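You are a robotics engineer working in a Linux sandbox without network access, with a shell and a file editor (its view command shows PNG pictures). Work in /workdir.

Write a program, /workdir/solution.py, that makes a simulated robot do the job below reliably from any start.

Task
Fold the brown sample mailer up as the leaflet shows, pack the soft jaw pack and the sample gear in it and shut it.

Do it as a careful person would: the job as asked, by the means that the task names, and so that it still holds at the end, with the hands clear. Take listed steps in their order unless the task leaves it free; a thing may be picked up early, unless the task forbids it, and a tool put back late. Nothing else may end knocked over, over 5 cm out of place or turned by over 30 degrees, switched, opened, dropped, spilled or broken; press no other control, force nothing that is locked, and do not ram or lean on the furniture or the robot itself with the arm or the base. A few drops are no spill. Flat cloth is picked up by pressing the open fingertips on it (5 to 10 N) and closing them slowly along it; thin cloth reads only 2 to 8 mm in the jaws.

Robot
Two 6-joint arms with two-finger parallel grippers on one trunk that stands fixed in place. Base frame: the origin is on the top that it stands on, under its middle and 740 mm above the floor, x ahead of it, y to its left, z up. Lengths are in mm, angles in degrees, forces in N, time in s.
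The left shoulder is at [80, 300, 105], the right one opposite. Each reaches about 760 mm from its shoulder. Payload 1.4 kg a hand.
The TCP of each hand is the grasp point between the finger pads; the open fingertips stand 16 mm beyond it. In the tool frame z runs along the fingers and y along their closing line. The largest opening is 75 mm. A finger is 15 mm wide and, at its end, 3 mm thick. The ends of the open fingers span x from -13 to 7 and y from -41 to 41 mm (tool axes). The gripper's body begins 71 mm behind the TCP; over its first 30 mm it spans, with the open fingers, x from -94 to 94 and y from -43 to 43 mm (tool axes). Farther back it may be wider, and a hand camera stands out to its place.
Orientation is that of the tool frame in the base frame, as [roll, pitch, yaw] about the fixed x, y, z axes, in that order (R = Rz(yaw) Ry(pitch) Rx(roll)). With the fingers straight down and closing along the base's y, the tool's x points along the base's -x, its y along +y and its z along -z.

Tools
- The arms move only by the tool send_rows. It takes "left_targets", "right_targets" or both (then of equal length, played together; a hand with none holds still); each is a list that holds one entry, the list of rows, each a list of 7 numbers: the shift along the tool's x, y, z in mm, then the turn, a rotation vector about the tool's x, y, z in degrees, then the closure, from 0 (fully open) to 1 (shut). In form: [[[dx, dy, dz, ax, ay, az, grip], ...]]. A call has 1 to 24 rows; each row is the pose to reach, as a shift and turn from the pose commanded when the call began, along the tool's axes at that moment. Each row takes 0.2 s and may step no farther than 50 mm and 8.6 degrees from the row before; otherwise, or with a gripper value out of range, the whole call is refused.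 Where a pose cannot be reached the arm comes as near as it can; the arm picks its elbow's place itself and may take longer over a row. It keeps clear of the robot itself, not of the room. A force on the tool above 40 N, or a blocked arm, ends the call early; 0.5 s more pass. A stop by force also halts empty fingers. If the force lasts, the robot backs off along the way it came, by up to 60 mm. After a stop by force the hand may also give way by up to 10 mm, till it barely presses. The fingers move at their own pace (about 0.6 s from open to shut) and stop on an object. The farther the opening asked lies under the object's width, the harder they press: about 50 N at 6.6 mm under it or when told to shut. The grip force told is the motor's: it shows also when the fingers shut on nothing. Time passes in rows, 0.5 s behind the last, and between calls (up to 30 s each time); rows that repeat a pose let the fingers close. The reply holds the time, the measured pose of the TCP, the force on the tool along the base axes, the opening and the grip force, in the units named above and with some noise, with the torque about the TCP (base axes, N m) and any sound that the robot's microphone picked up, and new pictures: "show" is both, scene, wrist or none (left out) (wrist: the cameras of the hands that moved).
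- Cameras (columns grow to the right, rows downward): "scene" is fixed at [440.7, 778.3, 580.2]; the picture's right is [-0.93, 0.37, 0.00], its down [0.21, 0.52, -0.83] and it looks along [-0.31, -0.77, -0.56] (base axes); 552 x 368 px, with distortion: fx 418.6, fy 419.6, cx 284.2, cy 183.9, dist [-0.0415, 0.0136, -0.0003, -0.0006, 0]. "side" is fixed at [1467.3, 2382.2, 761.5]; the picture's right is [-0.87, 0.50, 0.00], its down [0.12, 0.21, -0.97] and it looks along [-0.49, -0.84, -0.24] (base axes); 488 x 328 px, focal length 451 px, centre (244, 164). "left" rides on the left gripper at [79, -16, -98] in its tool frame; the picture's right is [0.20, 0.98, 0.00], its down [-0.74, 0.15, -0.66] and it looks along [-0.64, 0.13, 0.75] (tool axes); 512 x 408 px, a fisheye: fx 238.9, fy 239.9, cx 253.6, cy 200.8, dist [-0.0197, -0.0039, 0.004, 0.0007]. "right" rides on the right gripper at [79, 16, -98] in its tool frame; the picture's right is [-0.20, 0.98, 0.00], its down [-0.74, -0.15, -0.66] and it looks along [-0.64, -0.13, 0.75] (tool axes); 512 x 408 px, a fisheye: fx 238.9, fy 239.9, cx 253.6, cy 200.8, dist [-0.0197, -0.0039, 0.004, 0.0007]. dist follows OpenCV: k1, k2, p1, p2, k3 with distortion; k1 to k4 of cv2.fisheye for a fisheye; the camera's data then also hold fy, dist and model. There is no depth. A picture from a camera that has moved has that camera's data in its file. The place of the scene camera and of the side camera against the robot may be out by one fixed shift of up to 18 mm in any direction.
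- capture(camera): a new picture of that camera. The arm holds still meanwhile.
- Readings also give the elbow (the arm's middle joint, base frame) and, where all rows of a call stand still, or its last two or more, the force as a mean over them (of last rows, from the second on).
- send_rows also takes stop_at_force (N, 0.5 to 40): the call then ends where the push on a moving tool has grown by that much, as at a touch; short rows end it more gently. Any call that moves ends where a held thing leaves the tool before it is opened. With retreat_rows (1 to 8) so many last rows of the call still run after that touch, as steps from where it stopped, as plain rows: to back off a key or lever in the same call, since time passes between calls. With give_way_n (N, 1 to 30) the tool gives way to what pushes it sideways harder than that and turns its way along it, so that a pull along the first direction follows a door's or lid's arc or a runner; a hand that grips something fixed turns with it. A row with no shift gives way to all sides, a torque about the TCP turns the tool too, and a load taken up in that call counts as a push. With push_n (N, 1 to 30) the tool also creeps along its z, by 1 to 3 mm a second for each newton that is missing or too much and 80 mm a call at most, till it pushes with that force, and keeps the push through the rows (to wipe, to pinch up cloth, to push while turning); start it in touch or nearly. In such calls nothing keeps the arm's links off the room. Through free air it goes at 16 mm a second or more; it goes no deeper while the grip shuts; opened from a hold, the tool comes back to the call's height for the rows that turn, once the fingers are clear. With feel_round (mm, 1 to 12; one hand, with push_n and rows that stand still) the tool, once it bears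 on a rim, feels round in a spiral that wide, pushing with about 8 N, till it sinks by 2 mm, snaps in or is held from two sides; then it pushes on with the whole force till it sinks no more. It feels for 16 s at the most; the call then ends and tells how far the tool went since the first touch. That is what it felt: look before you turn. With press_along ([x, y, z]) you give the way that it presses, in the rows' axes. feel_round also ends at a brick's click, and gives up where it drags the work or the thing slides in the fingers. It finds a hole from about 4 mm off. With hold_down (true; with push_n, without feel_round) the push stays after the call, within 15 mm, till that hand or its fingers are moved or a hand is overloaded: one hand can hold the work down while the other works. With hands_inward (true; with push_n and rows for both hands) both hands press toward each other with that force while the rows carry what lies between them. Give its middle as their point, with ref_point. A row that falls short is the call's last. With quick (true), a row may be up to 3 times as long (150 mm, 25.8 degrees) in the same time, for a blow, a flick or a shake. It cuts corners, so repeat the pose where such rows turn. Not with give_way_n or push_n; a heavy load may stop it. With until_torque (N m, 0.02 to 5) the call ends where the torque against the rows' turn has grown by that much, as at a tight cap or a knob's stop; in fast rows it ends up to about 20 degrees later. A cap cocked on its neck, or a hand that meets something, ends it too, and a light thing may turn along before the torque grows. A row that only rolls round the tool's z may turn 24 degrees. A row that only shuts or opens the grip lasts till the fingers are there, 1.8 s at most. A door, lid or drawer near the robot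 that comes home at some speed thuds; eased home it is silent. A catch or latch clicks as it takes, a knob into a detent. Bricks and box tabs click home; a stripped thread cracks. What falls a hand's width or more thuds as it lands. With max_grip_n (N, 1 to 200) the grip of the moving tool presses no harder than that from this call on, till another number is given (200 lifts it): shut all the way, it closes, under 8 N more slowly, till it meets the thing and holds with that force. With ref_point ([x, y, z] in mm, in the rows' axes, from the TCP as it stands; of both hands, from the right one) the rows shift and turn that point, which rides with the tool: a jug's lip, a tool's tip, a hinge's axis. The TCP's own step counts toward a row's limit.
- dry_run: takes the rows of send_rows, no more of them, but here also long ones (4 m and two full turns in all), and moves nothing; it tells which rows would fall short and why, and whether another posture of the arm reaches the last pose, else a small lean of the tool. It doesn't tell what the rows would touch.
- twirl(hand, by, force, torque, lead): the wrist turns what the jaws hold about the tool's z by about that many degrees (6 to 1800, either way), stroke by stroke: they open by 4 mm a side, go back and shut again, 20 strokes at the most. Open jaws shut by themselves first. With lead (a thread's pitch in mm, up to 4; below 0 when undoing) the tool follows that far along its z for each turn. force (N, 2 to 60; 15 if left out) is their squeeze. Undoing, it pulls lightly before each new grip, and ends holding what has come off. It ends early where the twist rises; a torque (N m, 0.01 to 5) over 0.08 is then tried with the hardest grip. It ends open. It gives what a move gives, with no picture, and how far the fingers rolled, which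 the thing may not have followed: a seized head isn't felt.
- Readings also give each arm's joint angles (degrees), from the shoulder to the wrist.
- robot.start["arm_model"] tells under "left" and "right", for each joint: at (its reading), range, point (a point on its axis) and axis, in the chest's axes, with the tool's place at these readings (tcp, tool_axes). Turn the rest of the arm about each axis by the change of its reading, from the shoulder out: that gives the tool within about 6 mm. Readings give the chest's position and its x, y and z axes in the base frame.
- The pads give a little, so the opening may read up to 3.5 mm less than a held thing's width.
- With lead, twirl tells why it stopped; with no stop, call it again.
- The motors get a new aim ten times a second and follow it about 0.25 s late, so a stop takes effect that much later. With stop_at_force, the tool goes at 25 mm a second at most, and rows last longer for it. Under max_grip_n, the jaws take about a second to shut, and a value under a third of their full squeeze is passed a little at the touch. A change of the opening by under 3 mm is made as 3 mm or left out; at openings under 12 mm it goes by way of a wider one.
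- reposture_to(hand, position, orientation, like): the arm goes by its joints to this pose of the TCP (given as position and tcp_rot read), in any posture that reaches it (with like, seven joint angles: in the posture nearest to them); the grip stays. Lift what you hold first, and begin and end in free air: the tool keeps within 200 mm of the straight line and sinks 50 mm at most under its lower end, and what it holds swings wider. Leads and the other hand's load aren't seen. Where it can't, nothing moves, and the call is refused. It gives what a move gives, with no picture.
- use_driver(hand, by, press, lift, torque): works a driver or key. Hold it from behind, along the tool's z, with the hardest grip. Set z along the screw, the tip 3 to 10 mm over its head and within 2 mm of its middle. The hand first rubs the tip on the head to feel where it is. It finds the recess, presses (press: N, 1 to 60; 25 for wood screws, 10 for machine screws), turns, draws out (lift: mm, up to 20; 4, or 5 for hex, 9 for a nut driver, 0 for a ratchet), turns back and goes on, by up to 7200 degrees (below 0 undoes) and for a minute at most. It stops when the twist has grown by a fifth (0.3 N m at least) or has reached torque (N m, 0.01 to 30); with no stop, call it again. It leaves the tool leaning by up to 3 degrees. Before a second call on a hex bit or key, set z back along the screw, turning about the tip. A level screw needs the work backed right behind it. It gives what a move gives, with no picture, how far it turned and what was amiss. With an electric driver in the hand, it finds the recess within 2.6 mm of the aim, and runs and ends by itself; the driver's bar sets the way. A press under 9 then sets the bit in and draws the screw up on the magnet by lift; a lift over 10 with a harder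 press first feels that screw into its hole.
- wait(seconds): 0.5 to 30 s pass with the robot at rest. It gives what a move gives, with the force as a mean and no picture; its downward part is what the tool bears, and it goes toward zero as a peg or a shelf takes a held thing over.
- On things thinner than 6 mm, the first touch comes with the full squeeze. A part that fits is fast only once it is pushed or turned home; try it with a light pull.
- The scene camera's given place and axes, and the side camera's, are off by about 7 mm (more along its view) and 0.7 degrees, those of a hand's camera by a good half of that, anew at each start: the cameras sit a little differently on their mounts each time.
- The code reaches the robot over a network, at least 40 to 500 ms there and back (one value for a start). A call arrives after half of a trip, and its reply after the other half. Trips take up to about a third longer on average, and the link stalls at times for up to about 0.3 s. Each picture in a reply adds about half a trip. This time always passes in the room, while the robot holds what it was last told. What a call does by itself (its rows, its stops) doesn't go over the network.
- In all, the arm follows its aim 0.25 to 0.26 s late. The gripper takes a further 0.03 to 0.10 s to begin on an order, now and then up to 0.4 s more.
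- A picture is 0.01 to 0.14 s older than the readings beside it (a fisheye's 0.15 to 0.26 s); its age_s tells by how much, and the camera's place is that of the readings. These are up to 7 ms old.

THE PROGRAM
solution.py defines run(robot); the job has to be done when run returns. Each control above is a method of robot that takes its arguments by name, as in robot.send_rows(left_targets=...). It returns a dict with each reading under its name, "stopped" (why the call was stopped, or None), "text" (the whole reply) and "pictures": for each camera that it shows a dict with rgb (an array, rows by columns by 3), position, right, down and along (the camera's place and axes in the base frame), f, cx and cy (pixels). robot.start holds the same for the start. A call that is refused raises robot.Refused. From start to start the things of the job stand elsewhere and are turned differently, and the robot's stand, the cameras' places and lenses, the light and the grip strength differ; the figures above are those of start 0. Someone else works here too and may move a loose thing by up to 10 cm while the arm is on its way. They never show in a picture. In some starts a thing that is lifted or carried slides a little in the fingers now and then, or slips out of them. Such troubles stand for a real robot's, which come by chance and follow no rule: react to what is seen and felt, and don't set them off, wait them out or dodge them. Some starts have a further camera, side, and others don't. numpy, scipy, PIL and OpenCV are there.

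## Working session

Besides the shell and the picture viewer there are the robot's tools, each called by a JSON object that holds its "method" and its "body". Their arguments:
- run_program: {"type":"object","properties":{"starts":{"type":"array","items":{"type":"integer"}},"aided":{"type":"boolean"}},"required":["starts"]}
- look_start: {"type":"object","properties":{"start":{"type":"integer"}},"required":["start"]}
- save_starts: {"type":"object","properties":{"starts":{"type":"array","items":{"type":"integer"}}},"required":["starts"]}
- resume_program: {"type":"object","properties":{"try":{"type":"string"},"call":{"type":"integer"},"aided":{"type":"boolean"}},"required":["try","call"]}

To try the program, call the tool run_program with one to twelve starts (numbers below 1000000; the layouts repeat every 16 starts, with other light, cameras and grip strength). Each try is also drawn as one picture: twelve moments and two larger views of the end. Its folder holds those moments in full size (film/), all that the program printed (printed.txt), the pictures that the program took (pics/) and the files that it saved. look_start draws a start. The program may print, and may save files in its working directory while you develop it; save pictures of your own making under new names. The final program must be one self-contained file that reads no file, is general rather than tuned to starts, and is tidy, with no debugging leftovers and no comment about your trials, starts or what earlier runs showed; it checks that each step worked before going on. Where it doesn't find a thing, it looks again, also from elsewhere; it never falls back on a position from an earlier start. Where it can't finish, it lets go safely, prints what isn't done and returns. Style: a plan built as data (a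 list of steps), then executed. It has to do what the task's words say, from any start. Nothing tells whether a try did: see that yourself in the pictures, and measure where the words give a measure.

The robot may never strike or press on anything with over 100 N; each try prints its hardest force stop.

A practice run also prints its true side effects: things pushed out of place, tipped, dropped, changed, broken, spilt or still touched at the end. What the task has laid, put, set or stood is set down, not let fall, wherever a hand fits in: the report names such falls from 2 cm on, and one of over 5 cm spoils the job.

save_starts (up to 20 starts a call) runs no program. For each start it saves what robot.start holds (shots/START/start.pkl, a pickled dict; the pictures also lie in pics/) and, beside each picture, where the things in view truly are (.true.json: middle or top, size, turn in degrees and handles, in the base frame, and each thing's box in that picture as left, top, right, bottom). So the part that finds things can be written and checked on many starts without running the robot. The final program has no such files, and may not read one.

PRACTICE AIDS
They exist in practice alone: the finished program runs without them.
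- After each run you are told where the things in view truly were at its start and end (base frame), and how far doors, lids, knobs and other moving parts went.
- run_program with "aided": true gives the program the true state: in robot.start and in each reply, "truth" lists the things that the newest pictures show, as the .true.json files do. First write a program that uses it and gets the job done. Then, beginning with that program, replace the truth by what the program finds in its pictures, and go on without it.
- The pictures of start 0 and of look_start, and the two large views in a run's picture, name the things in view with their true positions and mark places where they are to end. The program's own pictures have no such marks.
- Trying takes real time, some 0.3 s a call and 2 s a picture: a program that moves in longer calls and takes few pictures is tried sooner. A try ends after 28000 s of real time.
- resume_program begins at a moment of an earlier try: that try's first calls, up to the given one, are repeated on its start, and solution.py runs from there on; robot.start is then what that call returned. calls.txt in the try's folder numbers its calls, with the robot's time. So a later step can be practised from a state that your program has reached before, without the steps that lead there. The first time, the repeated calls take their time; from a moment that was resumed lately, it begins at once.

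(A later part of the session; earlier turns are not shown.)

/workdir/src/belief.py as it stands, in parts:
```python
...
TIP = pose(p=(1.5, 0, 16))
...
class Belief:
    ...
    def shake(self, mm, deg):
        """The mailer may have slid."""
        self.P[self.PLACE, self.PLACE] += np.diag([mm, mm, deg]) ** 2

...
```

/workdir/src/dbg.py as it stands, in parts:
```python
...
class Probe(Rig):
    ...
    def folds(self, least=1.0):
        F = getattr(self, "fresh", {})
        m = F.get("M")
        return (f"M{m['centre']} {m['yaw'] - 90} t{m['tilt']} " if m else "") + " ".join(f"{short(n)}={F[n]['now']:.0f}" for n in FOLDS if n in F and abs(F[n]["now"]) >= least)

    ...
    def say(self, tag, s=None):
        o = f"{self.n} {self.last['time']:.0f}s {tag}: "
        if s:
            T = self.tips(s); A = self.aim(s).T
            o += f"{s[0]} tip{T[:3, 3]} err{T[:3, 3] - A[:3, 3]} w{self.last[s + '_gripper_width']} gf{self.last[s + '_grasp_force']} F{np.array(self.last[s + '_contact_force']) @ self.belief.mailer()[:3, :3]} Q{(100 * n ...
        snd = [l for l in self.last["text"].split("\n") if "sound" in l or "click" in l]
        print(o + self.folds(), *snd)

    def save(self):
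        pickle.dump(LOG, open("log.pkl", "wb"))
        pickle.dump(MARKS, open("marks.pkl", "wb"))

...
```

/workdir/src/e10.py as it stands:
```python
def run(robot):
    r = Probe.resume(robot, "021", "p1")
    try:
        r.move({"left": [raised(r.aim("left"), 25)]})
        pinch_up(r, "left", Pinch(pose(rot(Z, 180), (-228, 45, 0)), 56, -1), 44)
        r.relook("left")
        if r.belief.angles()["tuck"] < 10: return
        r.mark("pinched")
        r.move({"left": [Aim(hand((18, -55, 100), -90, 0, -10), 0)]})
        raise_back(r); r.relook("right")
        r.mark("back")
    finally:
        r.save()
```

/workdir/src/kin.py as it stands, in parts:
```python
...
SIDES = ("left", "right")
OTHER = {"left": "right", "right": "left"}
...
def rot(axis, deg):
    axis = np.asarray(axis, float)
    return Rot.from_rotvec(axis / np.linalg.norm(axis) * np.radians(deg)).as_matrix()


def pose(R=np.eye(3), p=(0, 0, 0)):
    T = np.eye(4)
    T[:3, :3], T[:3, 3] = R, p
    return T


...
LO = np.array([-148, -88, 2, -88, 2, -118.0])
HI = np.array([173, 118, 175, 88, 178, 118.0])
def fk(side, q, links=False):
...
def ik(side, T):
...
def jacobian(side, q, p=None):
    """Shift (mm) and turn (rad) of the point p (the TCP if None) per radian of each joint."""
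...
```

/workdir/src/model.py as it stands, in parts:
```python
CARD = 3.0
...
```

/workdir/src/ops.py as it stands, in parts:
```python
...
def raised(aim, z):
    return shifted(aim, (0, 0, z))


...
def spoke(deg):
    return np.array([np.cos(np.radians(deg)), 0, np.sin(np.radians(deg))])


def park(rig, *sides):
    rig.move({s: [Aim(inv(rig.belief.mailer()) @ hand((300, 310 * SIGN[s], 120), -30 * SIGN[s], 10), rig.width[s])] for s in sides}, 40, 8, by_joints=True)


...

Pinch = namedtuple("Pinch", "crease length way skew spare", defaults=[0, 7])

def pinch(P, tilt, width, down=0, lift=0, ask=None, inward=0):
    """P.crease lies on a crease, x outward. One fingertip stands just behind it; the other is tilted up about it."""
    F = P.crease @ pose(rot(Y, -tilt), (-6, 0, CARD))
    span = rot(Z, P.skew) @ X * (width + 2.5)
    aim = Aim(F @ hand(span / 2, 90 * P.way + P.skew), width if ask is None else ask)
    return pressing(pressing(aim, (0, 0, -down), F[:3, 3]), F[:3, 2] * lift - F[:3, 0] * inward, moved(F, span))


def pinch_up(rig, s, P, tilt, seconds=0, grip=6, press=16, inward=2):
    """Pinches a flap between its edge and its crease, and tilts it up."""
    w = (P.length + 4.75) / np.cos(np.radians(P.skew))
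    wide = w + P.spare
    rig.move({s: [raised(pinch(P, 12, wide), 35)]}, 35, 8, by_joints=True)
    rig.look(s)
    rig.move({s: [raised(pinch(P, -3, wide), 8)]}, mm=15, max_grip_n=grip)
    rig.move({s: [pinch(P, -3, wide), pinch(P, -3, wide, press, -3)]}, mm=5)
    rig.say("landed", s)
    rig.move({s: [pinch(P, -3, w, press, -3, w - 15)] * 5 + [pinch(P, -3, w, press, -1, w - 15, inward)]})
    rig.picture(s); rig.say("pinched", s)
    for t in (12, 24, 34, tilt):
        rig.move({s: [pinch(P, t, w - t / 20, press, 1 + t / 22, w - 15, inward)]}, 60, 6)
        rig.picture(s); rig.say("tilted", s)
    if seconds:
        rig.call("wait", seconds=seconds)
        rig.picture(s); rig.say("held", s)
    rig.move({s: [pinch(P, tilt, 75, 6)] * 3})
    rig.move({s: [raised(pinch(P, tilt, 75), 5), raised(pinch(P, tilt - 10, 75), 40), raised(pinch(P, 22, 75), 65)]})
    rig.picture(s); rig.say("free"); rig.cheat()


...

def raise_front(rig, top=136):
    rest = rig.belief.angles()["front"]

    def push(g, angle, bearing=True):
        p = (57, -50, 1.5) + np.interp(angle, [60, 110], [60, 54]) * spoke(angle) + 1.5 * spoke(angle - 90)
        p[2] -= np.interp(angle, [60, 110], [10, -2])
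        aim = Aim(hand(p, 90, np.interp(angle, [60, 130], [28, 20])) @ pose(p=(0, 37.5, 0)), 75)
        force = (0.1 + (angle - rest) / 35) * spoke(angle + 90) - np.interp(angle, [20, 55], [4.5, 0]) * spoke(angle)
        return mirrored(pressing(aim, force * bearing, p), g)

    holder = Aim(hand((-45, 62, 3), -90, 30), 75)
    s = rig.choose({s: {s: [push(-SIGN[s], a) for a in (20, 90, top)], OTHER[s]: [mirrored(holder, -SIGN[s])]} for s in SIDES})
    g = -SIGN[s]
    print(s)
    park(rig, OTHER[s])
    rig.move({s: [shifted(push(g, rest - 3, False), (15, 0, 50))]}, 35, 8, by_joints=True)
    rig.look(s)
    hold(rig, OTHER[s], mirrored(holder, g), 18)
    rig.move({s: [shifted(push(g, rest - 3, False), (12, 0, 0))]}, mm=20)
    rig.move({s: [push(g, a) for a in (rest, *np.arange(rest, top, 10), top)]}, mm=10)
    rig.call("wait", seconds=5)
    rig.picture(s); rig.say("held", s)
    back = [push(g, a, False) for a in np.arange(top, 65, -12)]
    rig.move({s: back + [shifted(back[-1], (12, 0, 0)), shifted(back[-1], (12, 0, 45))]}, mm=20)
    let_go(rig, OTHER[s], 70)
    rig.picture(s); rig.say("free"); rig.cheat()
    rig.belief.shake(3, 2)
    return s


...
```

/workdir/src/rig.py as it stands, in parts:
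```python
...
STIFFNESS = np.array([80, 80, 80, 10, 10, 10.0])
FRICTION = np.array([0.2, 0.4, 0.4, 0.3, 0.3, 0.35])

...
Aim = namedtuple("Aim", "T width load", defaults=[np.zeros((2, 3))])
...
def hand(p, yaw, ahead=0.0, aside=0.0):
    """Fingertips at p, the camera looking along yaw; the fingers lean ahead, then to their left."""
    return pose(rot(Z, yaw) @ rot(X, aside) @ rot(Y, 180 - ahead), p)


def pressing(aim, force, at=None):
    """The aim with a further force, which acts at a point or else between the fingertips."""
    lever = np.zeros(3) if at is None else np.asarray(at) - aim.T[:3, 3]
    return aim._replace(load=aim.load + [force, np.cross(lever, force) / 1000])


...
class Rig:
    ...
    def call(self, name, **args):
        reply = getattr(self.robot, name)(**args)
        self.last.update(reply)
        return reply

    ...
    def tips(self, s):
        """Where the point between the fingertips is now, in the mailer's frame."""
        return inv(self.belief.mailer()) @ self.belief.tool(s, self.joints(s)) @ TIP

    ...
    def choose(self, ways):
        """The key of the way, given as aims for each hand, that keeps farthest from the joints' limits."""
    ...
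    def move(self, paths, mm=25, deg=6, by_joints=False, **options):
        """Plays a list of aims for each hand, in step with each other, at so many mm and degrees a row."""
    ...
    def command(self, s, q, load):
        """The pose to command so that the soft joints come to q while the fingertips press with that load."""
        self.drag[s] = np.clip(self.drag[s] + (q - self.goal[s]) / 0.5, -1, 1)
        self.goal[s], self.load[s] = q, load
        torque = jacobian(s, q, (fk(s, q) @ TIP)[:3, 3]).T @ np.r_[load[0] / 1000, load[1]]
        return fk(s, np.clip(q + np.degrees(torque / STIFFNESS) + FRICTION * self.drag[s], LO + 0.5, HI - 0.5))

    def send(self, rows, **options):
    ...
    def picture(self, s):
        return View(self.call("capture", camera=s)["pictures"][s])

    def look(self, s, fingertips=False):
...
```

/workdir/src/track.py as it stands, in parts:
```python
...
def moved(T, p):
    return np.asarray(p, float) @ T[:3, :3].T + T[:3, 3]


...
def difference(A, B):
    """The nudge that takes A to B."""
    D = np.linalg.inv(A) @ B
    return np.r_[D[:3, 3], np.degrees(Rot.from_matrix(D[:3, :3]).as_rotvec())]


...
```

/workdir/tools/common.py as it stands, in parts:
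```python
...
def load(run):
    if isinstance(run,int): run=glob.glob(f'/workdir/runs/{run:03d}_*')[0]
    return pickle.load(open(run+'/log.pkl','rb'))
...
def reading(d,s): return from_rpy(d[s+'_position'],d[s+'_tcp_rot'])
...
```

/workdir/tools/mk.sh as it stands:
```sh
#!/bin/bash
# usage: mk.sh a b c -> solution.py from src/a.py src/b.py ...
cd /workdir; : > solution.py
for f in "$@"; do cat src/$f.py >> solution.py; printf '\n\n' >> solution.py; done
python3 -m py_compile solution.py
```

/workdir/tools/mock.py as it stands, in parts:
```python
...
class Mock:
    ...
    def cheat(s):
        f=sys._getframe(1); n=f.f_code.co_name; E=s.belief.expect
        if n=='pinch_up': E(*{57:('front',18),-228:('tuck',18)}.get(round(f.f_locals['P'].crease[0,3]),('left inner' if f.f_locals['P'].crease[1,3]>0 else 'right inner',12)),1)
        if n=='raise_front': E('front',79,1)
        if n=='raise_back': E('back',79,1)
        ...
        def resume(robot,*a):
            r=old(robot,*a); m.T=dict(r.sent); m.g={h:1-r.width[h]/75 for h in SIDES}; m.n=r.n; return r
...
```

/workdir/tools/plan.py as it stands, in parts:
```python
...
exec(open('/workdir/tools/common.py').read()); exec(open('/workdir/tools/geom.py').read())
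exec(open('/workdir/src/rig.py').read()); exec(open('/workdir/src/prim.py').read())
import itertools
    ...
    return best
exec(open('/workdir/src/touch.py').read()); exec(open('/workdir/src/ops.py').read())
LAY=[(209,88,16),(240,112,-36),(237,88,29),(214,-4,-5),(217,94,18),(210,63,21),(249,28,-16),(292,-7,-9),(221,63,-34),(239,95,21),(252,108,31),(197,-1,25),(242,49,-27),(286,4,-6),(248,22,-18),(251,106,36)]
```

{"method": "resume_program", "body": {"try": "021_start4", "call": 47, "aided": true}}

```text
start 4: the program crashed; ended at 118 s after 14 calls; force stops 0; side effects: none; picture: runs/026_start4/film.png
truly, at the start (base frame, mm): brown sample mailer middle [217.0, 94.0, 2.0], turned 108.0 degrees; soft jaw pack middle [228.0, 372.0, 10.0], turned 27.0 degrees; brown sample mailer inside top [213.0, 93.0, 3.0], turned 108.0 degrees; sample gear middle [283.0, -300.0, 9.0], turned 20.0 degrees; thumb nut middle [315.0, -388.0, 7.0], turned 90.0 degrees; brown sample mailer right front ear middle [260.0, 235.0, 2.0], turned to -0.0 degrees (shut 90.0, open 0.0); thumb nut middle [250.0, -388.0, 7.0], turned 90.0 degrees; brown sample mailer front wall middle [299.0, 122.0, 2.0], turned to 0.0 degrees (shut 90.0, open 0.0); saddle clamp middle [255.0, -468.0, 8.0], turned 97.0 degrees; brown sample mailer right outer wall middle [176.0, 216.0, 2.0], turned to 0.0 degrees (shut 90.0, open 0.0); brown sample mailer right wall top middle [166.0, 248.0, 2.0], turned to -0.0 degrees (shut 90.0, open 0.0); ribbed hand grip middle [165.0, -379.0, 24.0], turned 90.0 degrees; brown sample mailer left inner wall middle [279.0, -92.0, 2.0], turned to 0.0 degrees (shut 90.0, open 0.0); brown sample mailer right inner wall middle [155.0, 280.0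, 2.0], turned to 0.0 degrees (shut 90.0, open 0.0); knob holder middle [165.0, -378.0, 4.0], turned 90.0 degrees; brown sample mailer left wall top middle [269.0, -60.0, 2.0], turned to 0.0 degrees (shut 90.0, open 0.0)
truly, at the end (base frame, mm): brown sample mailer middle [255.0, 110.0, 2.0], turned -179.0 degrees; soft jaw pack middle [228.0, 372.0, 10.0], turned 27.0 degrees; brown sample mailer inside top [255.0, 106.0, 3.0], turned -179.0 degrees; sample gear middle [283.0, -300.0, 9.0], turned 20.0 degrees; brown sample mailer tuck flap middle [259.0, -143.0, 8.0], turned to 13.2 degrees (shut 90.0, open 0.0); brown sample mailer lid middle [258.0, -62.0, 2.0], turned to -0.1 degrees (shut 90.0, open 0.0); brown sample mailer right lid wing middle [148.0, -65.0, 2.0], turned to 0.5 degrees (shut 90.0, open 0.0); thumb nut middle [315.0, -388.0, 7.0], turned 90.0 degrees; thumb nut middle [250.0, -388.0, 7.0], turned 90.0 degrees; brown sample mailer back wall middle [256.0, 23.0, 2.0], turned to -0.0 degrees (shut 90.0, open 0.0); brown sample mailer left lid wing middle [367.0, -61.0, 2.0], turned to 0.3 degrees (shut 90.0, open 0.0); brown sample mailer right back ear middle [136.0, 23.0, 2.0], turned to 0.5 degrees (shut 90.0, open 0.0); ribbed hand grip middle [165.0, -379.0, 24.0], turned 90.0 degrees; knob holder middle [165.0, -378.0, 4.0], turned 90.0 degrees; saddle clamp middle [255.0, -468.0, 8.0], turned 97.0 degrees; brown sample mailer left back ear middle [376.0, 26.0, 2.0], turned to 0.3 degrees (shut 90.0, open 0.0)
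truly, parts that move: brown sample mailer right front ear turns from 90 (shut) to 0 (open) degrees: -0 at the start, -0.1 to -0 on the way, -0.1 at the end; brown sample mailer front wall turns from 90 (shut) to 0 (open) degrees: 0 at the start, 0 to 78.5 on the way, 78.5 at the end; brown sample mailer right outer wall turns from 90 (shut) to 0 (open) degrees: 0 at the start, 0 to 0.1 on the way, 0.1 at the end; brown sample mailer right wall top turns from 90 (shut) to 0 (open) degrees: -0 at the start, -0 to -0 on the way, -0 at the end; brown sample mailer left inner wall turns from 90 (shut) to 0 (open) degrees: 0 at the start, 0 to 0 on the way, 0 at the end; brown sample mailer right inner wall turns from 90 (shut) to 0 (open) degrees: 0 at the start, 0 to 0 on the way, -0 at the end; brown sample mailer left wall top turns from 90 (shut) to 0 (open) degrees: 0 at the start, 0 to 0 on the way, 0 at the end; brown sample mailer back wall turns from 90 (shut) to 0 (open) degrees: 0 at the start, 0 to 0 on the way, -0 at the end
53 107s landed: l tip[-257.1   47.1    1.8] err[-0.1  2.1  0.7] w67.0 gf0.1 F[ 2.7  0.6 19. ] Q[ -3  59 -10] M[255.0, 109.0, 2.0] -269.0 t0 
55 109s pinched: l tip[-255.7   45.1    2.1] err[-2.1  0.1  0.8] w55.0 gf10.3 F[-3.2  0.2 16. ] Q[ -1 -47   7] M[255.0, 108.0, 2.0] -269.0 t0 
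57 111s tilted: l tip[-253.5   44.8    9.1] err[-0.8 -0.2 -0.4] w54.6 gf7.9 F[-3.7  1.  15. ] Q[  0 -54  12] M[255.0, 108.0, 2.0] -269.0 t0 tuck=16
59 113s tilted: l tip[-250.5   44.6   14. ] err[-0.1 -0.4 -1.6] w54.1 gf4.8 F[-3.4  0.5 14.5] Q[  3 -45  12] M[255.0, 108.0, 2.0] -269.0 t0 tuck=29
Traceback (most recent call last):
  File "solution.py", line 897, in run
    pinch_up(r, "left", Pinch(pose(rot(Z, 180), (-228, 45, 0)), 56, -1), 44)
    ~~~~~~~~^^^^^^^^^^^^^^^^^^^^^^^^^^^^^^^^^^^^^^^^^^^^^^^^^^^^^^^^^^^^^^^^
  File "solution.py", line 812, in pinch_up
    rig.move({s: [pinch(P, t, w - t / 20, press, 1 + t / 22, w - 15, inward)]}, 60, 6)
    ~~~~~~~~^^^^^^^^^^^^^^^^^^^^^^^^^^^^^^^^^^^^^^^^^^^^^^^^^^^^^^^^^^^^^^^^^^^^^^^^^^
  File "solution.py", line 551, in move
    return self.send(rows, **options)
           ~~~~~~~~~^^^^^^^^^^^^^^^^^
  File "solution.py", line 578, in send
    raise Trouble(reply["stopped"] or [line for line in reply["text"].split("\n") if "out of reach" in line][0])
<run_path>.Trouble: stopped in row 2 (left hand): the arm was blocked (hand on something outside); the commanded pose is now the measured one
```

```bash
cd /workdir; cat > /tmp/a.py <<'E'
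exec(open('/workdir/tools/common.py').read())
L=load(glob.glob('/workdir/runs/026*')[0])
for l in L:
    d=l['d']
    if l['name']=='send_rows':
        q=np.array(d['left_joint angles'])[[0,1,3,4,5,6]]
        print(l['n'], 'cmd',ik('left',l['sent']['left']).round(1),'goal',l['goal']['left'].round(1),'read',q, np.round(difference(reading(d,'left'),l['sent']['left']),1))
print(L[-2]['d']['text'])
E
python3 /tmp/a.py; python3 tools/show.py 26 3 1.0 55 57 59
```

```text
48 cmd [ 46.2  -1.9 104.5  82.5 103.9  44.8] goal [ 46.   -1.5 104.9  82.2 103.9  44.5] read [ 46.2  -1.8 105.   82.3 104.   44.8] [-0.9 -0.1 -1.9  0.3 -0.2 -0.1]
49 cmd [ 69.5  26.4  83.1  62.8  88.6 -80.2] goal [  74.1   31.7   79.    59.1   85.7 -105.7] read [ 69.5  26.   83.5  62.6  88.7 -79.9] [-0.5  0.9  0.9  0.2 -0.1  0.2]
50 cmd [  74.3   32.1   78.6   58.8   85.4 -106.1] goal [  74.1   31.7   79.    59.1   85.7 -105.7] read [  74.1   32.    78.6   59.2   85.5 -106.1] [-1.8  1.7  1.2 -0.3 -0.1  0.2]
52 cmd [  75.7   51.3   52.8   80.5   89.7 -104.8] goal [  75.5   50.9   53.2   80.2   89.4 -105. ] read [  75.6   51.2   52.7   80.6   89.7 -104.6] [-0.9  0.5  1.1  0.1  0.1  0.2]
53 cmd [  75.7   57.2   58.3   75.    84.6 -105.1] goal [  75.5   51.    54.9   78.4   89.4 -104.9] read [  75.6   50.4   55.8   77.8   89.  -104.4] [-14.6  -6.2  67.7   5.3  -5.9   0.3]
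54 cmd [  75.4   54.7   60.2   76.9   85.5 -104.7] goal [  75.4   49.9   56.8   77.6   89.4 -105. ] read [  75.6   49.6   57.1   76.9   89.5 -104.6] [-15.1 -18.2  55.2   6.8  -5.9  -0.4]
56 cmd [  73.5   37.2   88.6   56.7   82.8 -105. ] goal [  73.9   33.1   84.9   51.8   85.7 -105.9] read [  73.9   33.    85.1   51.3   85.5 -105.8] [-18.  -56.4  41.4  11.7  -6.   -2.5]
58 cmd [  72.    27.3  106.9   42.1   80.6 -104.3] goal [  72.5   23.1  102.6   32.5   82.3 -106.1] read [  72.5   23.1  103.2   31.6   82.4 -105.9] [-23.2 -89.3  28.5  17.1  -6.4  -4.7]
60 cmd [  70.6   21.   120.4   29.4   78.6 -103. ] goal [  71.1   16.8  115.7   16.1   79.2 -105.7] read [  71.    16.8  116.4   13.    78.8 -106.1] [ -31.2 -123.7   10.8   23.3   -6.1   -8.2]
time: 116.3
left_position: [219.7, -134.4, 37.0]
left_tcp_rot: [144.6, 0.0, -0.5]
left_contact_force: [-0.3, 0.4, -0.6]
left_torque: [-0.05, -0.02, -0.05]
left_gripper_width: 45.8
left_grasp_force: 0.1
left_joint angles: [71.0, 16.8, 0.0, 116.4, 13.0, 78.8, -106.1]
left_elbow: [90.8, 208.9, 358.2]
right_position: [294.2, -310.9, 138.3]
right_tcp_rot: [179.1, 8.2, -150.6]
right_contact_force: [0.0, 0.4, -0.6]
right_torque: [0.01, 0.01, 0.01]
right_gripper_width: 75.0
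right_grasp_force: 0.1
right_joint angles: [-0.8, -6.0, 0.0, 106.3, 73.0, 85.1, -30.0]
right_elbow: [53.1, -300.2, 368.1]
left joints allow a turn about the tool's z of: [10.0, -230.0]
chest position: [0.0, -0.0, 105.0]
chest axes: [[1.0, 0.0, 0.0], [0.0, 1.0, 0.0], [0.0, 0.0, 1.0]]
stops so far: 1
stopped in row 2 (left hand): the arm was blocked (hand on something outside); the commanded pose is now the measured one
```

View /workdir/runs/026_start4/film.png

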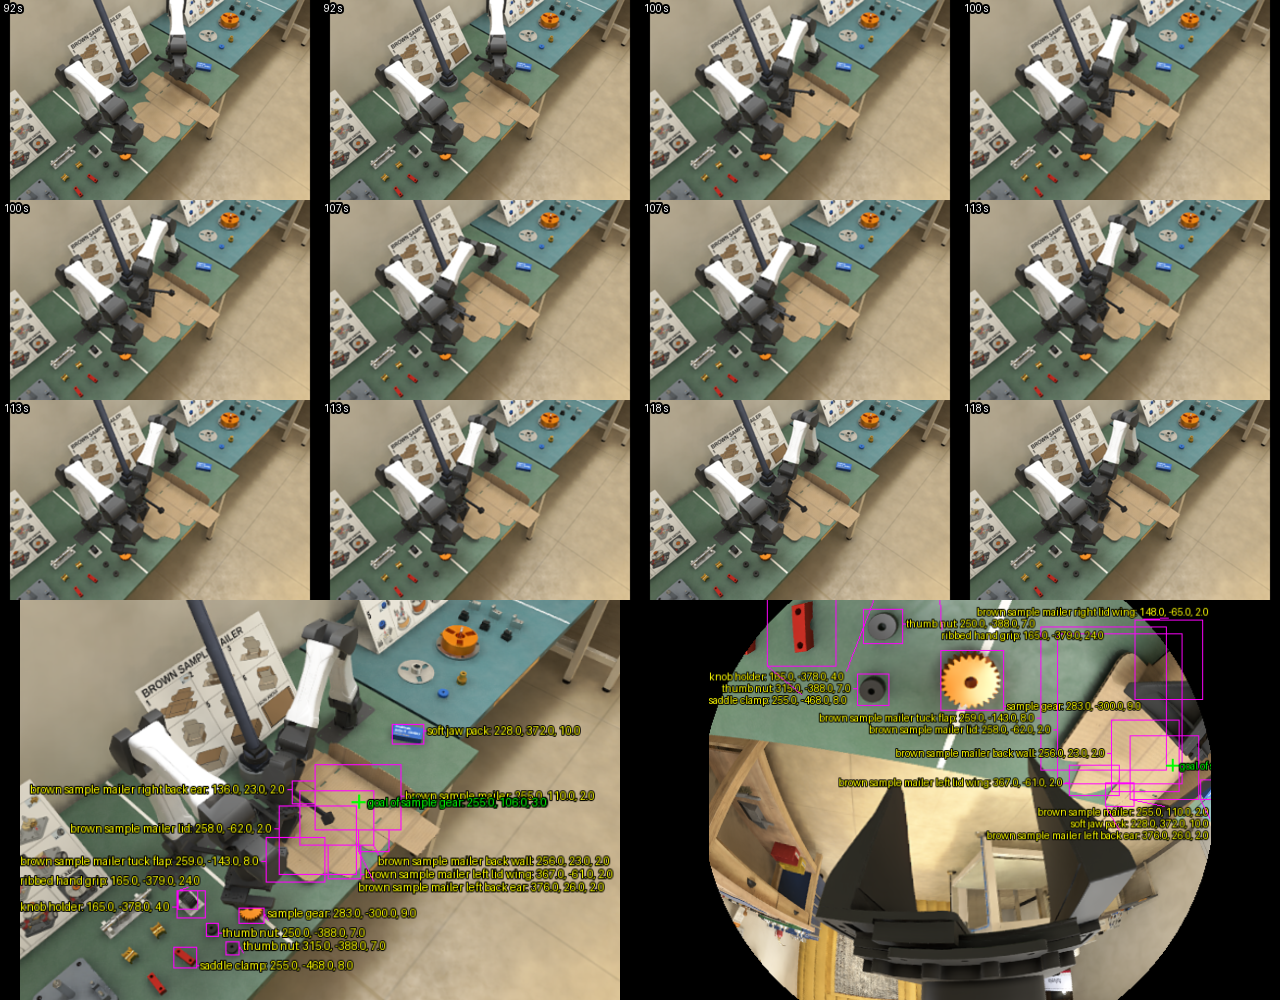

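```bash
cd /workdir; python3 - <<'E'
s=open('src/ops.py').read()
s=s.replace('''    for t in (12, 24, 34, tilt):
        rig.move({s: [pinch(P, t, w - t / 20, press, 1 + t / 22, w - 15, inward)]}, 60, 6)
        rig.picture(s); rig.say("tilted", s)
''','''    rig.move({s: [pinch(P, t, w - t / 20, press - t / 10, 1 + t / 22, w - 15, inward) for t in (tilt / 2, tilt)]}, 60, 6)
    rig.picture(s); rig.say("tilted", s)
''')
open('src/ops.py','w').write(s)
s=open('src/rig.py').read()
s=s.replace('''        torque = jacobian(s, q, (fk(s, q) @ TIP)[:3, 3]).T @ np.r_[load[0] / 1000, load[1]]
        return fk(s, np.clip(q + np.degrees(torque / STIFFNESS) + FRICTION * self.drag[s], LO + 0.5, HI - 0.5))
''','''        J = jacobian(s, q, (fk(s, q) @ TIP)[:3, 3])
        lead = J.T @ np.r_[load[0] / 1000, load[1]] / STIFFNESS
        lead /= max(1, np.linalg.norm(J[:3] @ lead) / LONGEST_LEAD)
        return fk(s, np.clip(q + np.degrees(lead) + FRICTION * self.drag[s], LO + 0.5, HI - 0.5))
''').replace("FRICTION = np","LONGEST_LEAD = 92\nFRICTION = np")
open('src/rig.py','w').write(s)
s=open('src/e10.py').read()
s=s.replace("56, -1), 44)","56, -1), 32, 4)")
open('src/e10.py','w').write(s)
E
tools/mk.sh kin cam model track belief rig touch dbg ops e10 && python3 tools/mock.py 4
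```

```text
mock done 86 calls 46 scall 53 ['pinch_up'] rig.move({s: [pinch(P, -3, wide), pinch(P, -3, wide, press, : {'left floor': (8, 'plate')}
call 71 ['raise_back'] rig.move({"right": [rod(-296, 8, 36), rod(-288, 3, 36), rod(: {'right floor': (6, 'plate')}
call 75 ['raise_back'] rig.move({"right": [rod(-190, 70, 14), rod(-150, 58, 13), ro: {'right floor': (10, 'plate')}
```

{"method": "resume_program", "body": {"try": "021_start4", "call": 47, "aided": true}}

```text
start 4: the program ran to its end; ended at 125 s after 17 calls; force stops 0; side effects: none; picture: runs/027_start4/film.png
truly, at the start (base frame, mm): brown sample mailer middle [217.0, 94.0, 2.0], turned 108.0 degrees; soft jaw pack middle [228.0, 372.0, 10.0], turned 27.0 degrees; brown sample mailer inside top [213.0, 93.0, 3.0], turned 108.0 degrees; sample gear middle [283.0, -300.0, 9.0], turned 20.0 degrees; thumb nut middle [315.0, -388.0, 7.0], turned 90.0 degrees; brown sample mailer right front ear middle [260.0, 235.0, 2.0], turned to -0.0 degrees (shut 90.0, open 0.0); thumb nut middle [250.0, -388.0, 7.0], turned 90.0 degrees; brown sample mailer front wall middle [299.0, 122.0, 2.0], turned to 0.0 degrees (shut 90.0, open 0.0); saddle clamp middle [255.0, -468.0, 8.0], turned 97.0 degrees; brown sample mailer right outer wall middle [176.0, 216.0, 2.0], turned to 0.0 degrees (shut 90.0, open 0.0); brown sample mailer right wall top middle [166.0, 248.0, 2.0], turned to -0.0 degrees (shut 90.0, open 0.0); ribbed hand grip middle [165.0, -379.0, 24.0], turned 90.0 degrees; brown sample mailer left inner wall middle [279.0, -92.0, 2.0], turned to 0.0 degrees (shut 90.0, open 0.0); brown sample mailer right inner wall middle [155.0, 280.0, 2.0], turned to 0.0 degrees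 (shut 90.0, open 0.0); knob holder middle [165.0, -378.0, 4.0], turned 90.0 degrees; brown sample mailer left wall top middle [269.0, -60.0, 2.0], turned to 0.0 degrees (shut 90.0, open 0.0)
truly, at the end (base frame, mm): brown sample mailer middle [256.0, 111.0, 2.0], turned -179.0 degrees; soft jaw pack middle [228.0, 372.0, 10.0], turned 27.0 degrees; brown sample mailer inside top [256.0, 107.0, 3.0], turned -179.0 degrees; sample gear middle [283.0, -300.0, 9.0], turned 20.0 degrees; brown sample mailer tuck flap middle [259.0, -143.0, 6.0], turned to 9.9 degrees (shut 90.0, open 0.0); brown sample mailer lid middle [258.0, -62.0, 2.0], turned to -0.0 degrees (shut 90.0, open 0.0); brown sample mailer right lid wing middle [148.0, -63.0, 2.0], turned to 0.5 degrees (shut 90.0, open 0.0); thumb nut middle [315.0, -388.0, 7.0], turned 90.0 degrees; thumb nut middle [250.0, -388.0, 7.0], turned 90.0 degrees; ribbed hand grip middle [165.0, -379.0, 24.0], turned 90.0 degrees; brown sample mailer back wall middle [257.0, 24.0, 2.0], turned to 0.0 degrees (shut 90.0, open 0.0); brown sample mailer left lid wing middle [367.0, -61.0, 2.0], turned to 0.3 degrees (shut 90.0, open 0.0); knob holder middle [165.0, -378.0, 4.0], turned 90.0 degrees; brown sample mailer right back ear middle [137.0, 24.0, 2.0], turned to 0.5 degrees (shut 90.0, open 0.0); saddle clamp middle [255.0, -468.0, 8.0], turned 97.0 degrees; half shell middle [165.0, -468.0, 8.0], turned 84.0 degrees
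truly, parts that move: brown sample mailer right front ear turns from 90 (shut) to 0 (open) degrees: -0 at the start, -0.1 to -0 on the way, -0.1 at the end; brown sample mailer front wall turns from 90 (shut) to 0 (open) degrees: 0 at the start, 0 to 78.5 on the way, 78.5 at the end; brown sample mailer right outer wall turns from 90 (shut) to 0 (open) degrees: 0 at the start, 0 to 0.1 on the way, 0.1 at the end; brown sample mailer right wall top turns from 90 (shut) to 0 (open) degrees: -0 at the start, -0 to -0 on the way, -0 at the end; brown sample mailer left inner wall turns from 90 (shut) to 0 (open) degrees: 0 at the start, 0 to 0 on the way, 0 at the end; brown sample mailer right inner wall turns from 90 (shut) to 0 (open) degrees: 0 at the start, 0 to 0 on the way, -0 at the end; brown sample mailer left wall top turns from 90 (shut) to 0 (open) degrees: 0 at the start, 0 to 0 on the way, 0 at the end; brown sample mailer back wall turns from 90 (shut) to 0 (open) degrees: 0 at the start, 0 to 0 on the way, 0 at the end
53 107s landed: l tip[-257.1   47.1    1.8] err[-0.1  2.1  0.7] w67.0 gf0.1 F[ 2.7  0.6 19. ] Q[ -3  59 -10] M[255.0, 109.0, 2.0] -269.0 t0 
55 109s pinched: l tip[-255.7   45.1    2.1] err[-2.1  0.1  0.8] w55.0 gf10.3 F[-3.2  0.2 16. ] Q[ -1 -47   7] M[255.0, 108.0, 2.0] -269.0 t0 
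57 112s tilted: l tip[-245.3   44.6   15.3] err[ 2.8 -0.4 -4.1] w45.1 gf0.0 F[-2.9  0.1  8.8] Q[-2 -2  0] M[255.0, 109.0, 2.0] -269.0 t0 tuck=10
59 118s held: l tip[-245.2   44.6   15.3] err[ 2.9 -0.4 -4.1] w45.1 gf0.0 F[-2.2  0.1  9. ] Q[ 0 -3  2] M[255.0, 109.0, 2.0] -269.0 t0 tuck=10
62 123s free: M[256.0, 111.0, 2.0] -269.0 t0 tuck=10
64 123s expected [258.4 108.9  91.1] seen [258.  109.2  90.9] score 0.97: M[256.0, 111.0, 2.0] -269.0 t0 tuck=10
```

```bash
cd /workdir; sed -i 's/56, -1), 32, 4)/56, -1), 22, 4, 7)/; s/\["tuck"\] < 10/["tuck"] < 6/' src/e10.py
tools/mk.sh kin cam model track belief rig touch dbg ops e10
```

```text
(no output)
```

{"method": "resume_program", "body": {"try": "021_start4", "call": 47, "aided": true}}

```text
start 4: the program ran to its end; ended at 125 s after 17 calls; force stops 0; side effects: none; picture: runs/028_start4/film.png
truly, at the start (base frame, mm): brown sample mailer middle [217.0, 94.0, 2.0], turned 108.0 degrees; soft jaw pack middle [228.0, 372.0, 10.0], turned 27.0 degrees; brown sample mailer inside top [213.0, 93.0, 3.0], turned 108.0 degrees; sample gear middle [283.0, -300.0, 9.0], turned 20.0 degrees; thumb nut middle [315.0, -388.0, 7.0], turned 90.0 degrees; brown sample mailer right front ear middle [260.0, 235.0, 2.0], turned to -0.0 degrees (shut 90.0, open 0.0); thumb nut middle [250.0, -388.0, 7.0], turned 90.0 degrees; brown sample mailer front wall middle [299.0, 122.0, 2.0], turned to 0.0 degrees (shut 90.0, open 0.0); saddle clamp middle [255.0, -468.0, 8.0], turned 97.0 degrees; brown sample mailer right outer wall middle [176.0, 216.0, 2.0], turned to 0.0 degrees (shut 90.0, open 0.0); brown sample mailer right wall top middle [166.0, 248.0, 2.0], turned to -0.0 degrees (shut 90.0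, open 0.0); ribbed hand grip middle [165.0, -379.0, 24.0], turned 90.0 degrees; brown sample mailer left inner wall middle [279.0, -92.0, 2.0], turned to 0.0 degrees (shut 90.0, open 0.0); brown sample mailer right inner wall middle [155.0, 280.0, 2.0], turned to 0.0 degrees (shut 90.0, open 0.0); knob holder middle [165.0, -378.0, 4.0], turned 90.0 degrees; brown sample mailer left wall top middle [269.0, -60.0, 2.0], turned to 0.0 degrees (shut 90.0, open 0.0)
truly, at the end (base frame, mm): brown sample mailer middle [256.0, 115.0, 2.0], turned -180.0 degrees; soft jaw pack middle [228.0, 372.0, 10.0], turned 27.0 degrees; brown sample mailer inside top [256.0, 111.0, 3.0], turned -180.0 degrees; sample gear middle [283.0, -300.0, 9.0], turned 20.0 degrees; brown sample mailer tuck flap middle [257.0, -139.0, 2.0], turned to 0.2 degrees (shut 90.0, open 0.0); brown sample mailer lid middle [257.0, -57.0, 2.0], turned to -0.0 degrees (shut 90.0, open 0.0); brown sample mailer right lid wing middle [148.0, -58.0, 2.0], turned to 0.5 degrees (shut 90.0, open 0.0); thumb nut middle [315.0, -388.0, 7.0], turned 90.0 degrees; thumb nut middle [250.0, -388.0, 7.0], turned 90.0 degrees; ribbed hand grip middle [165.0, -379.0, 24.0], turned 90.0 degrees; brown sample mailer back wall middle [257.0, 28.0, 2.0], turned to -0.0 degrees (shut 90.0, open 0.0); brown sample mailer left lid wing middle [367.0, -57.0, 2.0], turned to 0.3 degrees (shut 90.0, open 0.0); knob holder middle [165.0, -378.0, 4.0], turned 90.0 degrees; brown sample mailer right back ear middle [137.0, 29.0, 2.0], turned to 0.5 degrees (shut 90.0, open 0.0); saddle clamp middle [255.0, -468.0, 8.0], turned 97.0 degrees; half shell middle [165.0, -468.0, 8.0], turned 84.0 degrees
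truly, parts that move: brown sample mailer right front ear turns from 90 (shut) to 0 (open) degrees: -0 at the start, -0.1 to -0 on the way, -0.1 at the end; brown sample mailer front wall turns from 90 (shut) to 0 (open) degrees: 0 at the start, 0 to 78.5 on the way, 78.5 at the end; brown sample mailer right outer wall turns from 90 (shut) to 0 (open) degrees: 0 at the start, 0 to 0.1 on the way, 0.1 at the end; brown sample mailer right wall top turns from 90 (shut) to 0 (open) degrees: -0 at the start, -0 to -0 on the way, -0 at the end; brown sample mailer left inner wall turns from 90 (shut) to 0 (open) degrees: 0 at the start, 0 to 0 on the way, 0 at the end; brown sample mailer right inner wall turns from 90 (shut) to 0 (open) degrees: 0 at the start, 0 to 0 on the way, -0 at the end; brown sample mailer left wall top turns from 90 (shut) to 0 (open) degrees: 0 at the start, 0 to 0 on the way, 0 at the end; brown sample mailer back wall turns from 90 (shut) to 0 (open) degrees: 0 at the start, 0 to 0 on the way, -0 at the end
53 107s landed: l tip[-256.6   47.4    1.6] err[0.4 2.4 0.4] w67.0 gf0.1 F[ 2.1  0.2 19.6] Q[  2  62 -11] M[255.0, 109.0, 2.0] -269.0 t0 
55 109s pinched: l tip[-255.8   46.1    1.7] err[-2.2  1.1  0.4] w53.9 gf4.6 F[-1.2  0.7 15.6] Q[  0 -48   9] M[255.0, 108.0, 2.0] -269.0 t0 
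57 112s tilted: l tip[-249.7   45.6   11.3] err[ 1.1  0.6 -3.3] w45.8 gf0.0 F[-3.7 -0.1 11.3] Q[ -3 -13  -2] M[254.0, 109.0, 2.0] -269.0 t0 
59 117s held: l tip[-249.5   45.4   11.1] err[ 1.3  0.4 -3.5] w45.8 gf0.0 F[-2.   0.5 11.4] Q[ -2 -13   2] M[254.0, 109.0, 2.0] -269.0 t0 
62 122s free: M[256.0, 115.0, 2.0] -270.0 t0 
64 122s expected [258.5 108.8  91.1] seen [258.7 113.7  90.7] score 0.97: M[256.0, 115.0, 2.0] -270.0 t0
```

```bash
cd /workdir; cat > src/e12.py <<'E'
def nip(C, L, way, d, theta, width=None, down=0, lift=0, inward=0, low=0, out=0):
    """near fingertip d behind the crease; far fingertip on the edge of the flap at angle theta (out: beyond it)"""
    near = np.array([-d, 0, CARD]); far = np.array([0, 0, 1.5]) + (L + out) * spoke(theta) + (1.5 + low) * spoke(theta - 90)
    v = far - near; w = np.linalg.norm(v); t = np.degrees(np.arctan2(v[2], v[0]))
    F = C @ pose(rot(Y, -t), near)
    aim = Aim(F @ hand((w / 2, 0, 0), 90 * way), w if width is None else width)
    return pressing(pressing(aim, (0, 0, -down), F[:3, 3]), F[:3, 2] * lift - F[:3, 0] * inward, moved(F, (w, 0, 0)))


def run(robot):
    r = Probe.resume(robot, "021", "p1"); s = "left"
    rng = np.random.default_rng(1)
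    try:
        r.move({s: [raised(r.aim(s), 25)]})
        C0, L, way = pose(rot(Z, 180), (-228, 45, 0)), 56, -1
        for k in range(18):
            v = k % 3; grip = (6, 8)[k // 3 % 2]
            C = C0 @ pose(rot(Y, rng.normal() * .5), (rng.normal() * 1.0, 0, 0))
            N = lambda *a, **kw: nip(C, L, way, *a, **kw)
            r.move({s: [raised(N(14, 10, 75), 35)]}, 35, 8, by_joints=True)
            r.belief.shake(2, 1); r.look(s)
            r.move({s: [raised(N(14, 0, 75, out=5), 8)]}, mm=15, max_grip_n=grip)
            if v == 0:
                r.move({s: [N(14, 0, 75, out=5), N(14, 0, 75, 16, -2, out=5)]}, mm=5)
                r.move({s: [N(9, 0, 45, 16, -2)] * 5}); d = 8
            elif v == 1:
                r.move({s: [N(14, 0, 75, out=5, low=1.5), N(14, 0, 75, 0, -2, out=5, low=1.5), N(21, 0, 75, 0, -2, 1, out=-2, low=1.5)]}, mm=4)
                r.move({s: [N(21, 0, 75, 5, -1, 1, out=-2), N(21, 0, 75, 16, 0, 1, out=-2, low=-.5)] + [N(19, 0, 45, 16, 0, 1, low=-.5)] * 4}); d = 17
            else:
                r.move({s: [N(14, 0, 75, out=5, low=-1), N(14, 0, 75, 16, 0, out=5, low=-1)]}, mm=5)
                r.move({s: [N(13, 0, 45, 16, 0, low=-1)] * 5}); d = 12
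            T = r.tips(s); W = r.last[s + "_gripper_width"]; d = max(W - L + 1, 0)
            o = f"v{v} g{grip}: w{W} near {T[0, 3] + W / 2:.1f} z{moved(T, [(0, W / 2, 0), (0, -W / 2, 0)])[:, 2]} gf {r.last[s + '_grasp_force']} N {r.last[s + '_contact_force'][2]}"
            r.move({s: [N(d, 12, 45, 16, 1, 1)]}, 60, 5)
            r.picture(s); print(o, "->", r.last[s + "_gripper_width"], r.last[s + '_grasp_force'], r.folds()[-12:])
            r.move({s: [N(d, 3, 45, 10), N(d, 3, 75, 6), N(d, 3, 75, 2), raised(N(d, 5, 75), 20)]})
    finally:
        r.save()
E
tools/mk.sh kin cam model track belief rig touch dbg ops e12; python3 tools/mock.py 4 2>&1 | tail -3
```

```text
mock done 193 calls 147 s
```

{"method": "resume_program", "body": {"try": "021_start4", "call": 47, "aided": true}}

```text
start 4: the program ran to its end; ended at 321 s after 146 calls; force stops 0; side effects: none; picture: runs/029_start4/film.png
truly, at the start (base frame, mm): brown sample mailer middle [217.0, 94.0, 2.0], turned 108.0 degrees; soft jaw pack middle [228.0, 372.0, 10.0], turned 27.0 degrees; brown sample mailer inside top [213.0, 93.0, 3.0], turned 108.0 degrees; sample gear middle [283.0, -300.0, 9.0], turned 20.0 degrees; thumb nut middle [315.0, -388.0, 7.0], turned 90.0 degrees; brown sample mailer right front ear middle [260.0, 235.0, 2.0], turned to -0.0 degrees (shut 90.0, open 0.0); thumb nut middle [250.0, -388.0, 7.0], turned 90.0 degrees; brown sample mailer front wall middle [299.0, 122.0, 2.0], turned to 0.0 degrees (shut 90.0, open 0.0); saddle clamp middle [255.0, -468.0, 8.0], turned 97.0 degrees; brown sample mailer right outer wall middle [176.0, 216.0, 2.0], turned to 0.0 degrees (shut 90.0, open 0.0); brown sample mailer right wall top middle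 [166.0, 248.0, 2.0], turned to -0.0 degrees (shut 90.0, open 0.0); ribbed hand grip middle [165.0, -379.0, 24.0], turned 90.0 degrees; brown sample mailer left inner wall middle [279.0, -92.0, 2.0], turned to 0.0 degrees (shut 90.0, open 0.0); brown sample mailer right inner wall middle [155.0, 280.0, 2.0], turned to 0.0 degrees (shut 90.0, open 0.0); knob holder middle [165.0, -378.0, 4.0], turned 90.0 degrees; brown sample mailer left wall top middle [269.0, -60.0, 2.0], turned to 0.0 degrees (shut 90.0, open 0.0)
truly, at the end (base frame, mm): brown sample mailer middle [256.0, 91.0, 2.0], turned -179.0 degrees; soft jaw pack middle [228.0, 372.0, 10.0], turned 27.0 degrees; brown sample mailer inside top [256.0, 87.0, 3.0], turned -179.0 degrees; sample gear middle [283.0, -300.0, 9.0], turned 20.0 degrees; brown sample mailer tuck flap middle [259.0, -164.0, 2.0], turned to 0.9 degrees (shut 90.0, open 0.0); brown sample mailer lid middle [258.0, -82.0, 2.0], turned to -0.0 degrees (shut 90.0, open 0.0); brown sample mailer right lid wing middle [149.0, -84.0, 2.0], turned to 0.6 degrees (shut 90.0, open 0.0); thumb nut middle [315.0, -388.0, 7.0], turned 90.0 degrees; thumb nut middle [250.0, -388.0, 7.0], turned 90.0 degrees; brown sample mailer back wall middle [257.0, 3.0, 2.0], turned to -0.0 degrees (shut 90.0, open 0.0); brown sample mailer left lid wing middle [367.0, -81.0, 2.0], turned to 0.2 degrees (shut 90.0, open 0.0); brown sample mailer right back ear middle [137.0, 4.0, 2.0], turned to 0.4 degrees (shut 90.0, open 0.0); ribbed hand grip middle [165.0, -379.0, 24.0], turned 90.0 degrees; knob holder middle [165.0, -378.0, 4.0], turned 90.0 degrees; saddle clamp middle [255.0, -468.0, 8.0], turned 97.0 degrees; brown sample mailer left back ear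 middle [377.0, 6.0, 2.0], turned to 0.2 degrees (shut 90.0, open 0.0)
truly, parts that move: brown sample mailer right front ear turns from 90 (shut) to 0 (open) degrees: -0 at the start, -0.1 to -0 on the way, -0.1 at the end; brown sample mailer front wall turns from 90 (shut) to 0 (open) degrees: 0 at the start, 0 to 78.5 on the way, 78.5 at the end; brown sample mailer right outer wall turns from 90 (shut) to 0 (open) degrees: 0 at the start, 0 to 0.1 on the way, 0.1 at the end; brown sample mailer right wall top turns from 90 (shut) to 0 (open) degrees: -0 at the start, -0 to -0 on the way, -0 at the end; brown sample mailer left inner wall turns from 90 (shut) to 0 (open) degrees: 0 at the start, 0 to 0 on the way, 0 at the end; brown sample mailer right inner wall turns from 90 (shut) to 0 (open) degrees: 0 at the start, 0 to 0 on the way, -0 at the end; brown sample mailer left wall top turns from 90 (shut) to 0 (open) degrees: 0 at the start, 0 to 0 on the way, 0 at the end; brown sample mailer back wall turns from 90 (shut) to 0 (open) degrees: 0 at the start, -0.1 to 0 on the way, -0 at the end
v0 g6: w65.4 near -221.7 z[0.  2.6] gf 6.5 N 16.4 -> 65.0 4.2 0 t0 tuck=12
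v1 g6: w70.5 near -212.0 z[-0.2  2.2] gf 8.5 N 14.5 -> 70.0 6.0 0 t0 tuck=12
v2 g6: w68.1 near -216.2 z[-0.5  2. ] gf 7.2 N 15.8 -> 67.6 4.5 0 t0 tuck=12
v0 g8: w64.8 near -221.3 z[-1.   1.7] gf 9.6 N 17.3 -> 64.3 6.5 0 t0 tuck=13
v1 g8: w68.0 near -214.0 z[-0.6  1.6] gf 6.8 N 15.0 -> 65.1 7.9 0 t0 tuck=11
v2 g8: w66.9 near -215.7 z[-0.6  1.4] gf 7.2 N 14.0 -> 62.8 0.0 ] -269.0 t0 
v0 g6: w67.2 near -219.3 z[-1.5  1.3] gf 8.4 N 16.4 -> 66.8 5.4 0 t0 tuck=13
v1 g6: w67.3 near -214.6 z[-0.7  1.6] gf 6.3 N 14.8 -> 67.0 4.1 0 t0 tuck=11
v2 g6: w67.8 near -215.0 z[-0.6  1.4] gf 10.0 N 14.5 -> 67.3 6.6 0 t0 tuck=12
v0 g8: w66.6 near -218.4 z[-1.5  1.2] gf 7.0 N 16.8 -> 66.1 4.6 ] -269.0 t0 
v1 g8: w67.3 near -214.7 z[-0.6  1.5] gf 8.2 N 15.3 -> 66.9 5.6 0 t0 tuck=11
v2 g8: w65.4 near -218.3 z[-1.2  1.3] gf 7.7 N 13.8 -> 65.0 5.3 0 t0 tuck=11
v0 g6: w69.8 near -212.0 z[-1.9  0.8] gf 4.9 N 16.8 -> 55.6 0.1 ] -269.0 t0 
v1 g6: w70.3 near -210.9 z[-1.2  1.3] gf 8.9 N 15.5 -> 69.9 6.5 0 t0 tuck=11
v2 g6: w65.1 near -217.1 z[-1.1  1.4] gf 8.0 N 15.0 -> 64.6 5.3 0 t0 tuck=12
v0 g8: w56.7 near -227.9 z[-2.   0.8] gf 7.2 N 18.3 -> 56.2 5.1 ] -269.0 t0 
v1 g8: w64.6 near -217.1 z[-0.9  1.1] gf 7.5 N 14.8 -> 64.2 5.5 0 t0 tuck=11
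v2 g8: w67.3 near -217.1 z[-1.2  1.2] gf 5.8 N 14.3 -> 61.9 4.6 0 t0 tuck=11
```

```bash
cd /workdir; python3 - <<'E'
s=open('src/ops.py').read()
a=s.index("Pinch = namedtuple"); b=s.index("def raise_front")
new='''Pinch = namedtuple("Pinch", "crease length way")


def pinch(P, span, angle, width=75, down=0, lift=0, inward=0, low=0, out=0):
    """P.crease lies on a crease, x outward. One fingertip stands behind it, the other at the flap's edge."""
    near = np.array([P.length - span, 0, CARD])
    line = CARD / 2 * Z + (P.length + out) * spoke(angle) + (CARD / 2 + low) * spoke(angle - 90) - near
    F = P.crease @ pose(rot(Y, -np.degrees(np.arctan2(line[2], line[0]))), near)
    far = X * np.linalg.norm(line)
    aim = pressing(Aim(F @ hand(far / 2, 90 * P.way), width), -down * Z, F[:3, 3])
    return pressing(aim, F[:3, 2] * lift - F[:3, 0] * inward, moved(F, far))


def pinch_up(rig, s, P, angle, seconds=4, grip=6):
    """Stands one fingertip on the card, squeezes a flap's edge towards it and tilts the flap up until it keeps a bend."""
    rig.move({s: [raised(pinch(P, 70, 12), 35)]}, 35, 8, by_joints=True)
    rig.look(s)
    rig.move({s: [raised(pinch(P, 70, 0, out=5), 8)]}, mm=15, max_grip_n=grip)
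    rig.move({s: [pinch(P, 70, 0, out=5, low=1.5), pinch(P, 70, 0, lift=-2, out=5, low=1.5), pinch(P, 77, 0, lift=-2, inward=1, out=-2, low=1.5)]}, mm=4)
    rig.move({s: [pinch(P, 77, 0, 75, 5, -1, 1, out=-2), pinch(P, 77, 0, 75, 16, 0, 1, -0.5, -2)] + [pinch(P, 75, 0, 45, 16, 0, 1, -0.5)] * 4})
    span = max(rig.last[s + "_gripper_width"] + 1, P.length)
    rig.say("pinched", s)
    rig.move({s: [pinch(P, span, a, 45, 16, 0.5 + a / 22, 1) for a in (angle / 2, angle)]}, 60, 5)
    rig.picture(s); rig.say("tilted", s)
    rig.call("wait", seconds=seconds)
    rig.picture(s); rig.say("held", s)
    free = pinch(P, span, angle)
    rig.move({s: [pinch(P, span, angle, 45, 8), pinch(P, span, angle, 75, 3), free, raised(free, 5), raised(free, 45)]})
    rig.picture(s); rig.say("free"); rig.cheat()


def lift_front(rig):
    def variant(y, way):
        return [pinch(Pinch(pose(p=(57, y, 0)), 61, way), 70, angle) for angle in (0, 36)]

    s, y, way = rig.choose({(s, y, way): {s: variant(y, way)} for s in SIDES for y in (-70, -35, 35, 70) for way in (1, -1)})
    print(s, y, way)
    park(rig, OTHER[s])
    pinch_up(rig, s, Pinch(pose(p=(57, y, 0)), 61, way), 36)
    rig.belief.shake(2, 1)
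    return s


'''
open('src/ops.py','w').write(s[:a]+new+s[b:])
s=open('src/e10.py').read()
s=s.replace("56, -1), 22, 4, 7)","56, -1), 34)")
open('src/e10.py','w').write(s)
E
tools/mk.sh kin cam model track belief rig touch dbg ops e10; python3 tools/mock.py 4
```

```text
Traceback (most recent call last):
  File "/workdir/tools/mock.py", line 59, in <module>
    G['run'](m); print('mock done',m.n,'calls',round(m.t),'s')
    ~~~~~~~~^^^
  File "<string>", line 902, in run
  File "<string>", line 548, in move
  File "<string>", line 517, in solve
sol.Trouble: the left hand cannot reach [-234.   38.   65.] [  68.1   11.1  111.    30.8   76.2 -121. ]
```

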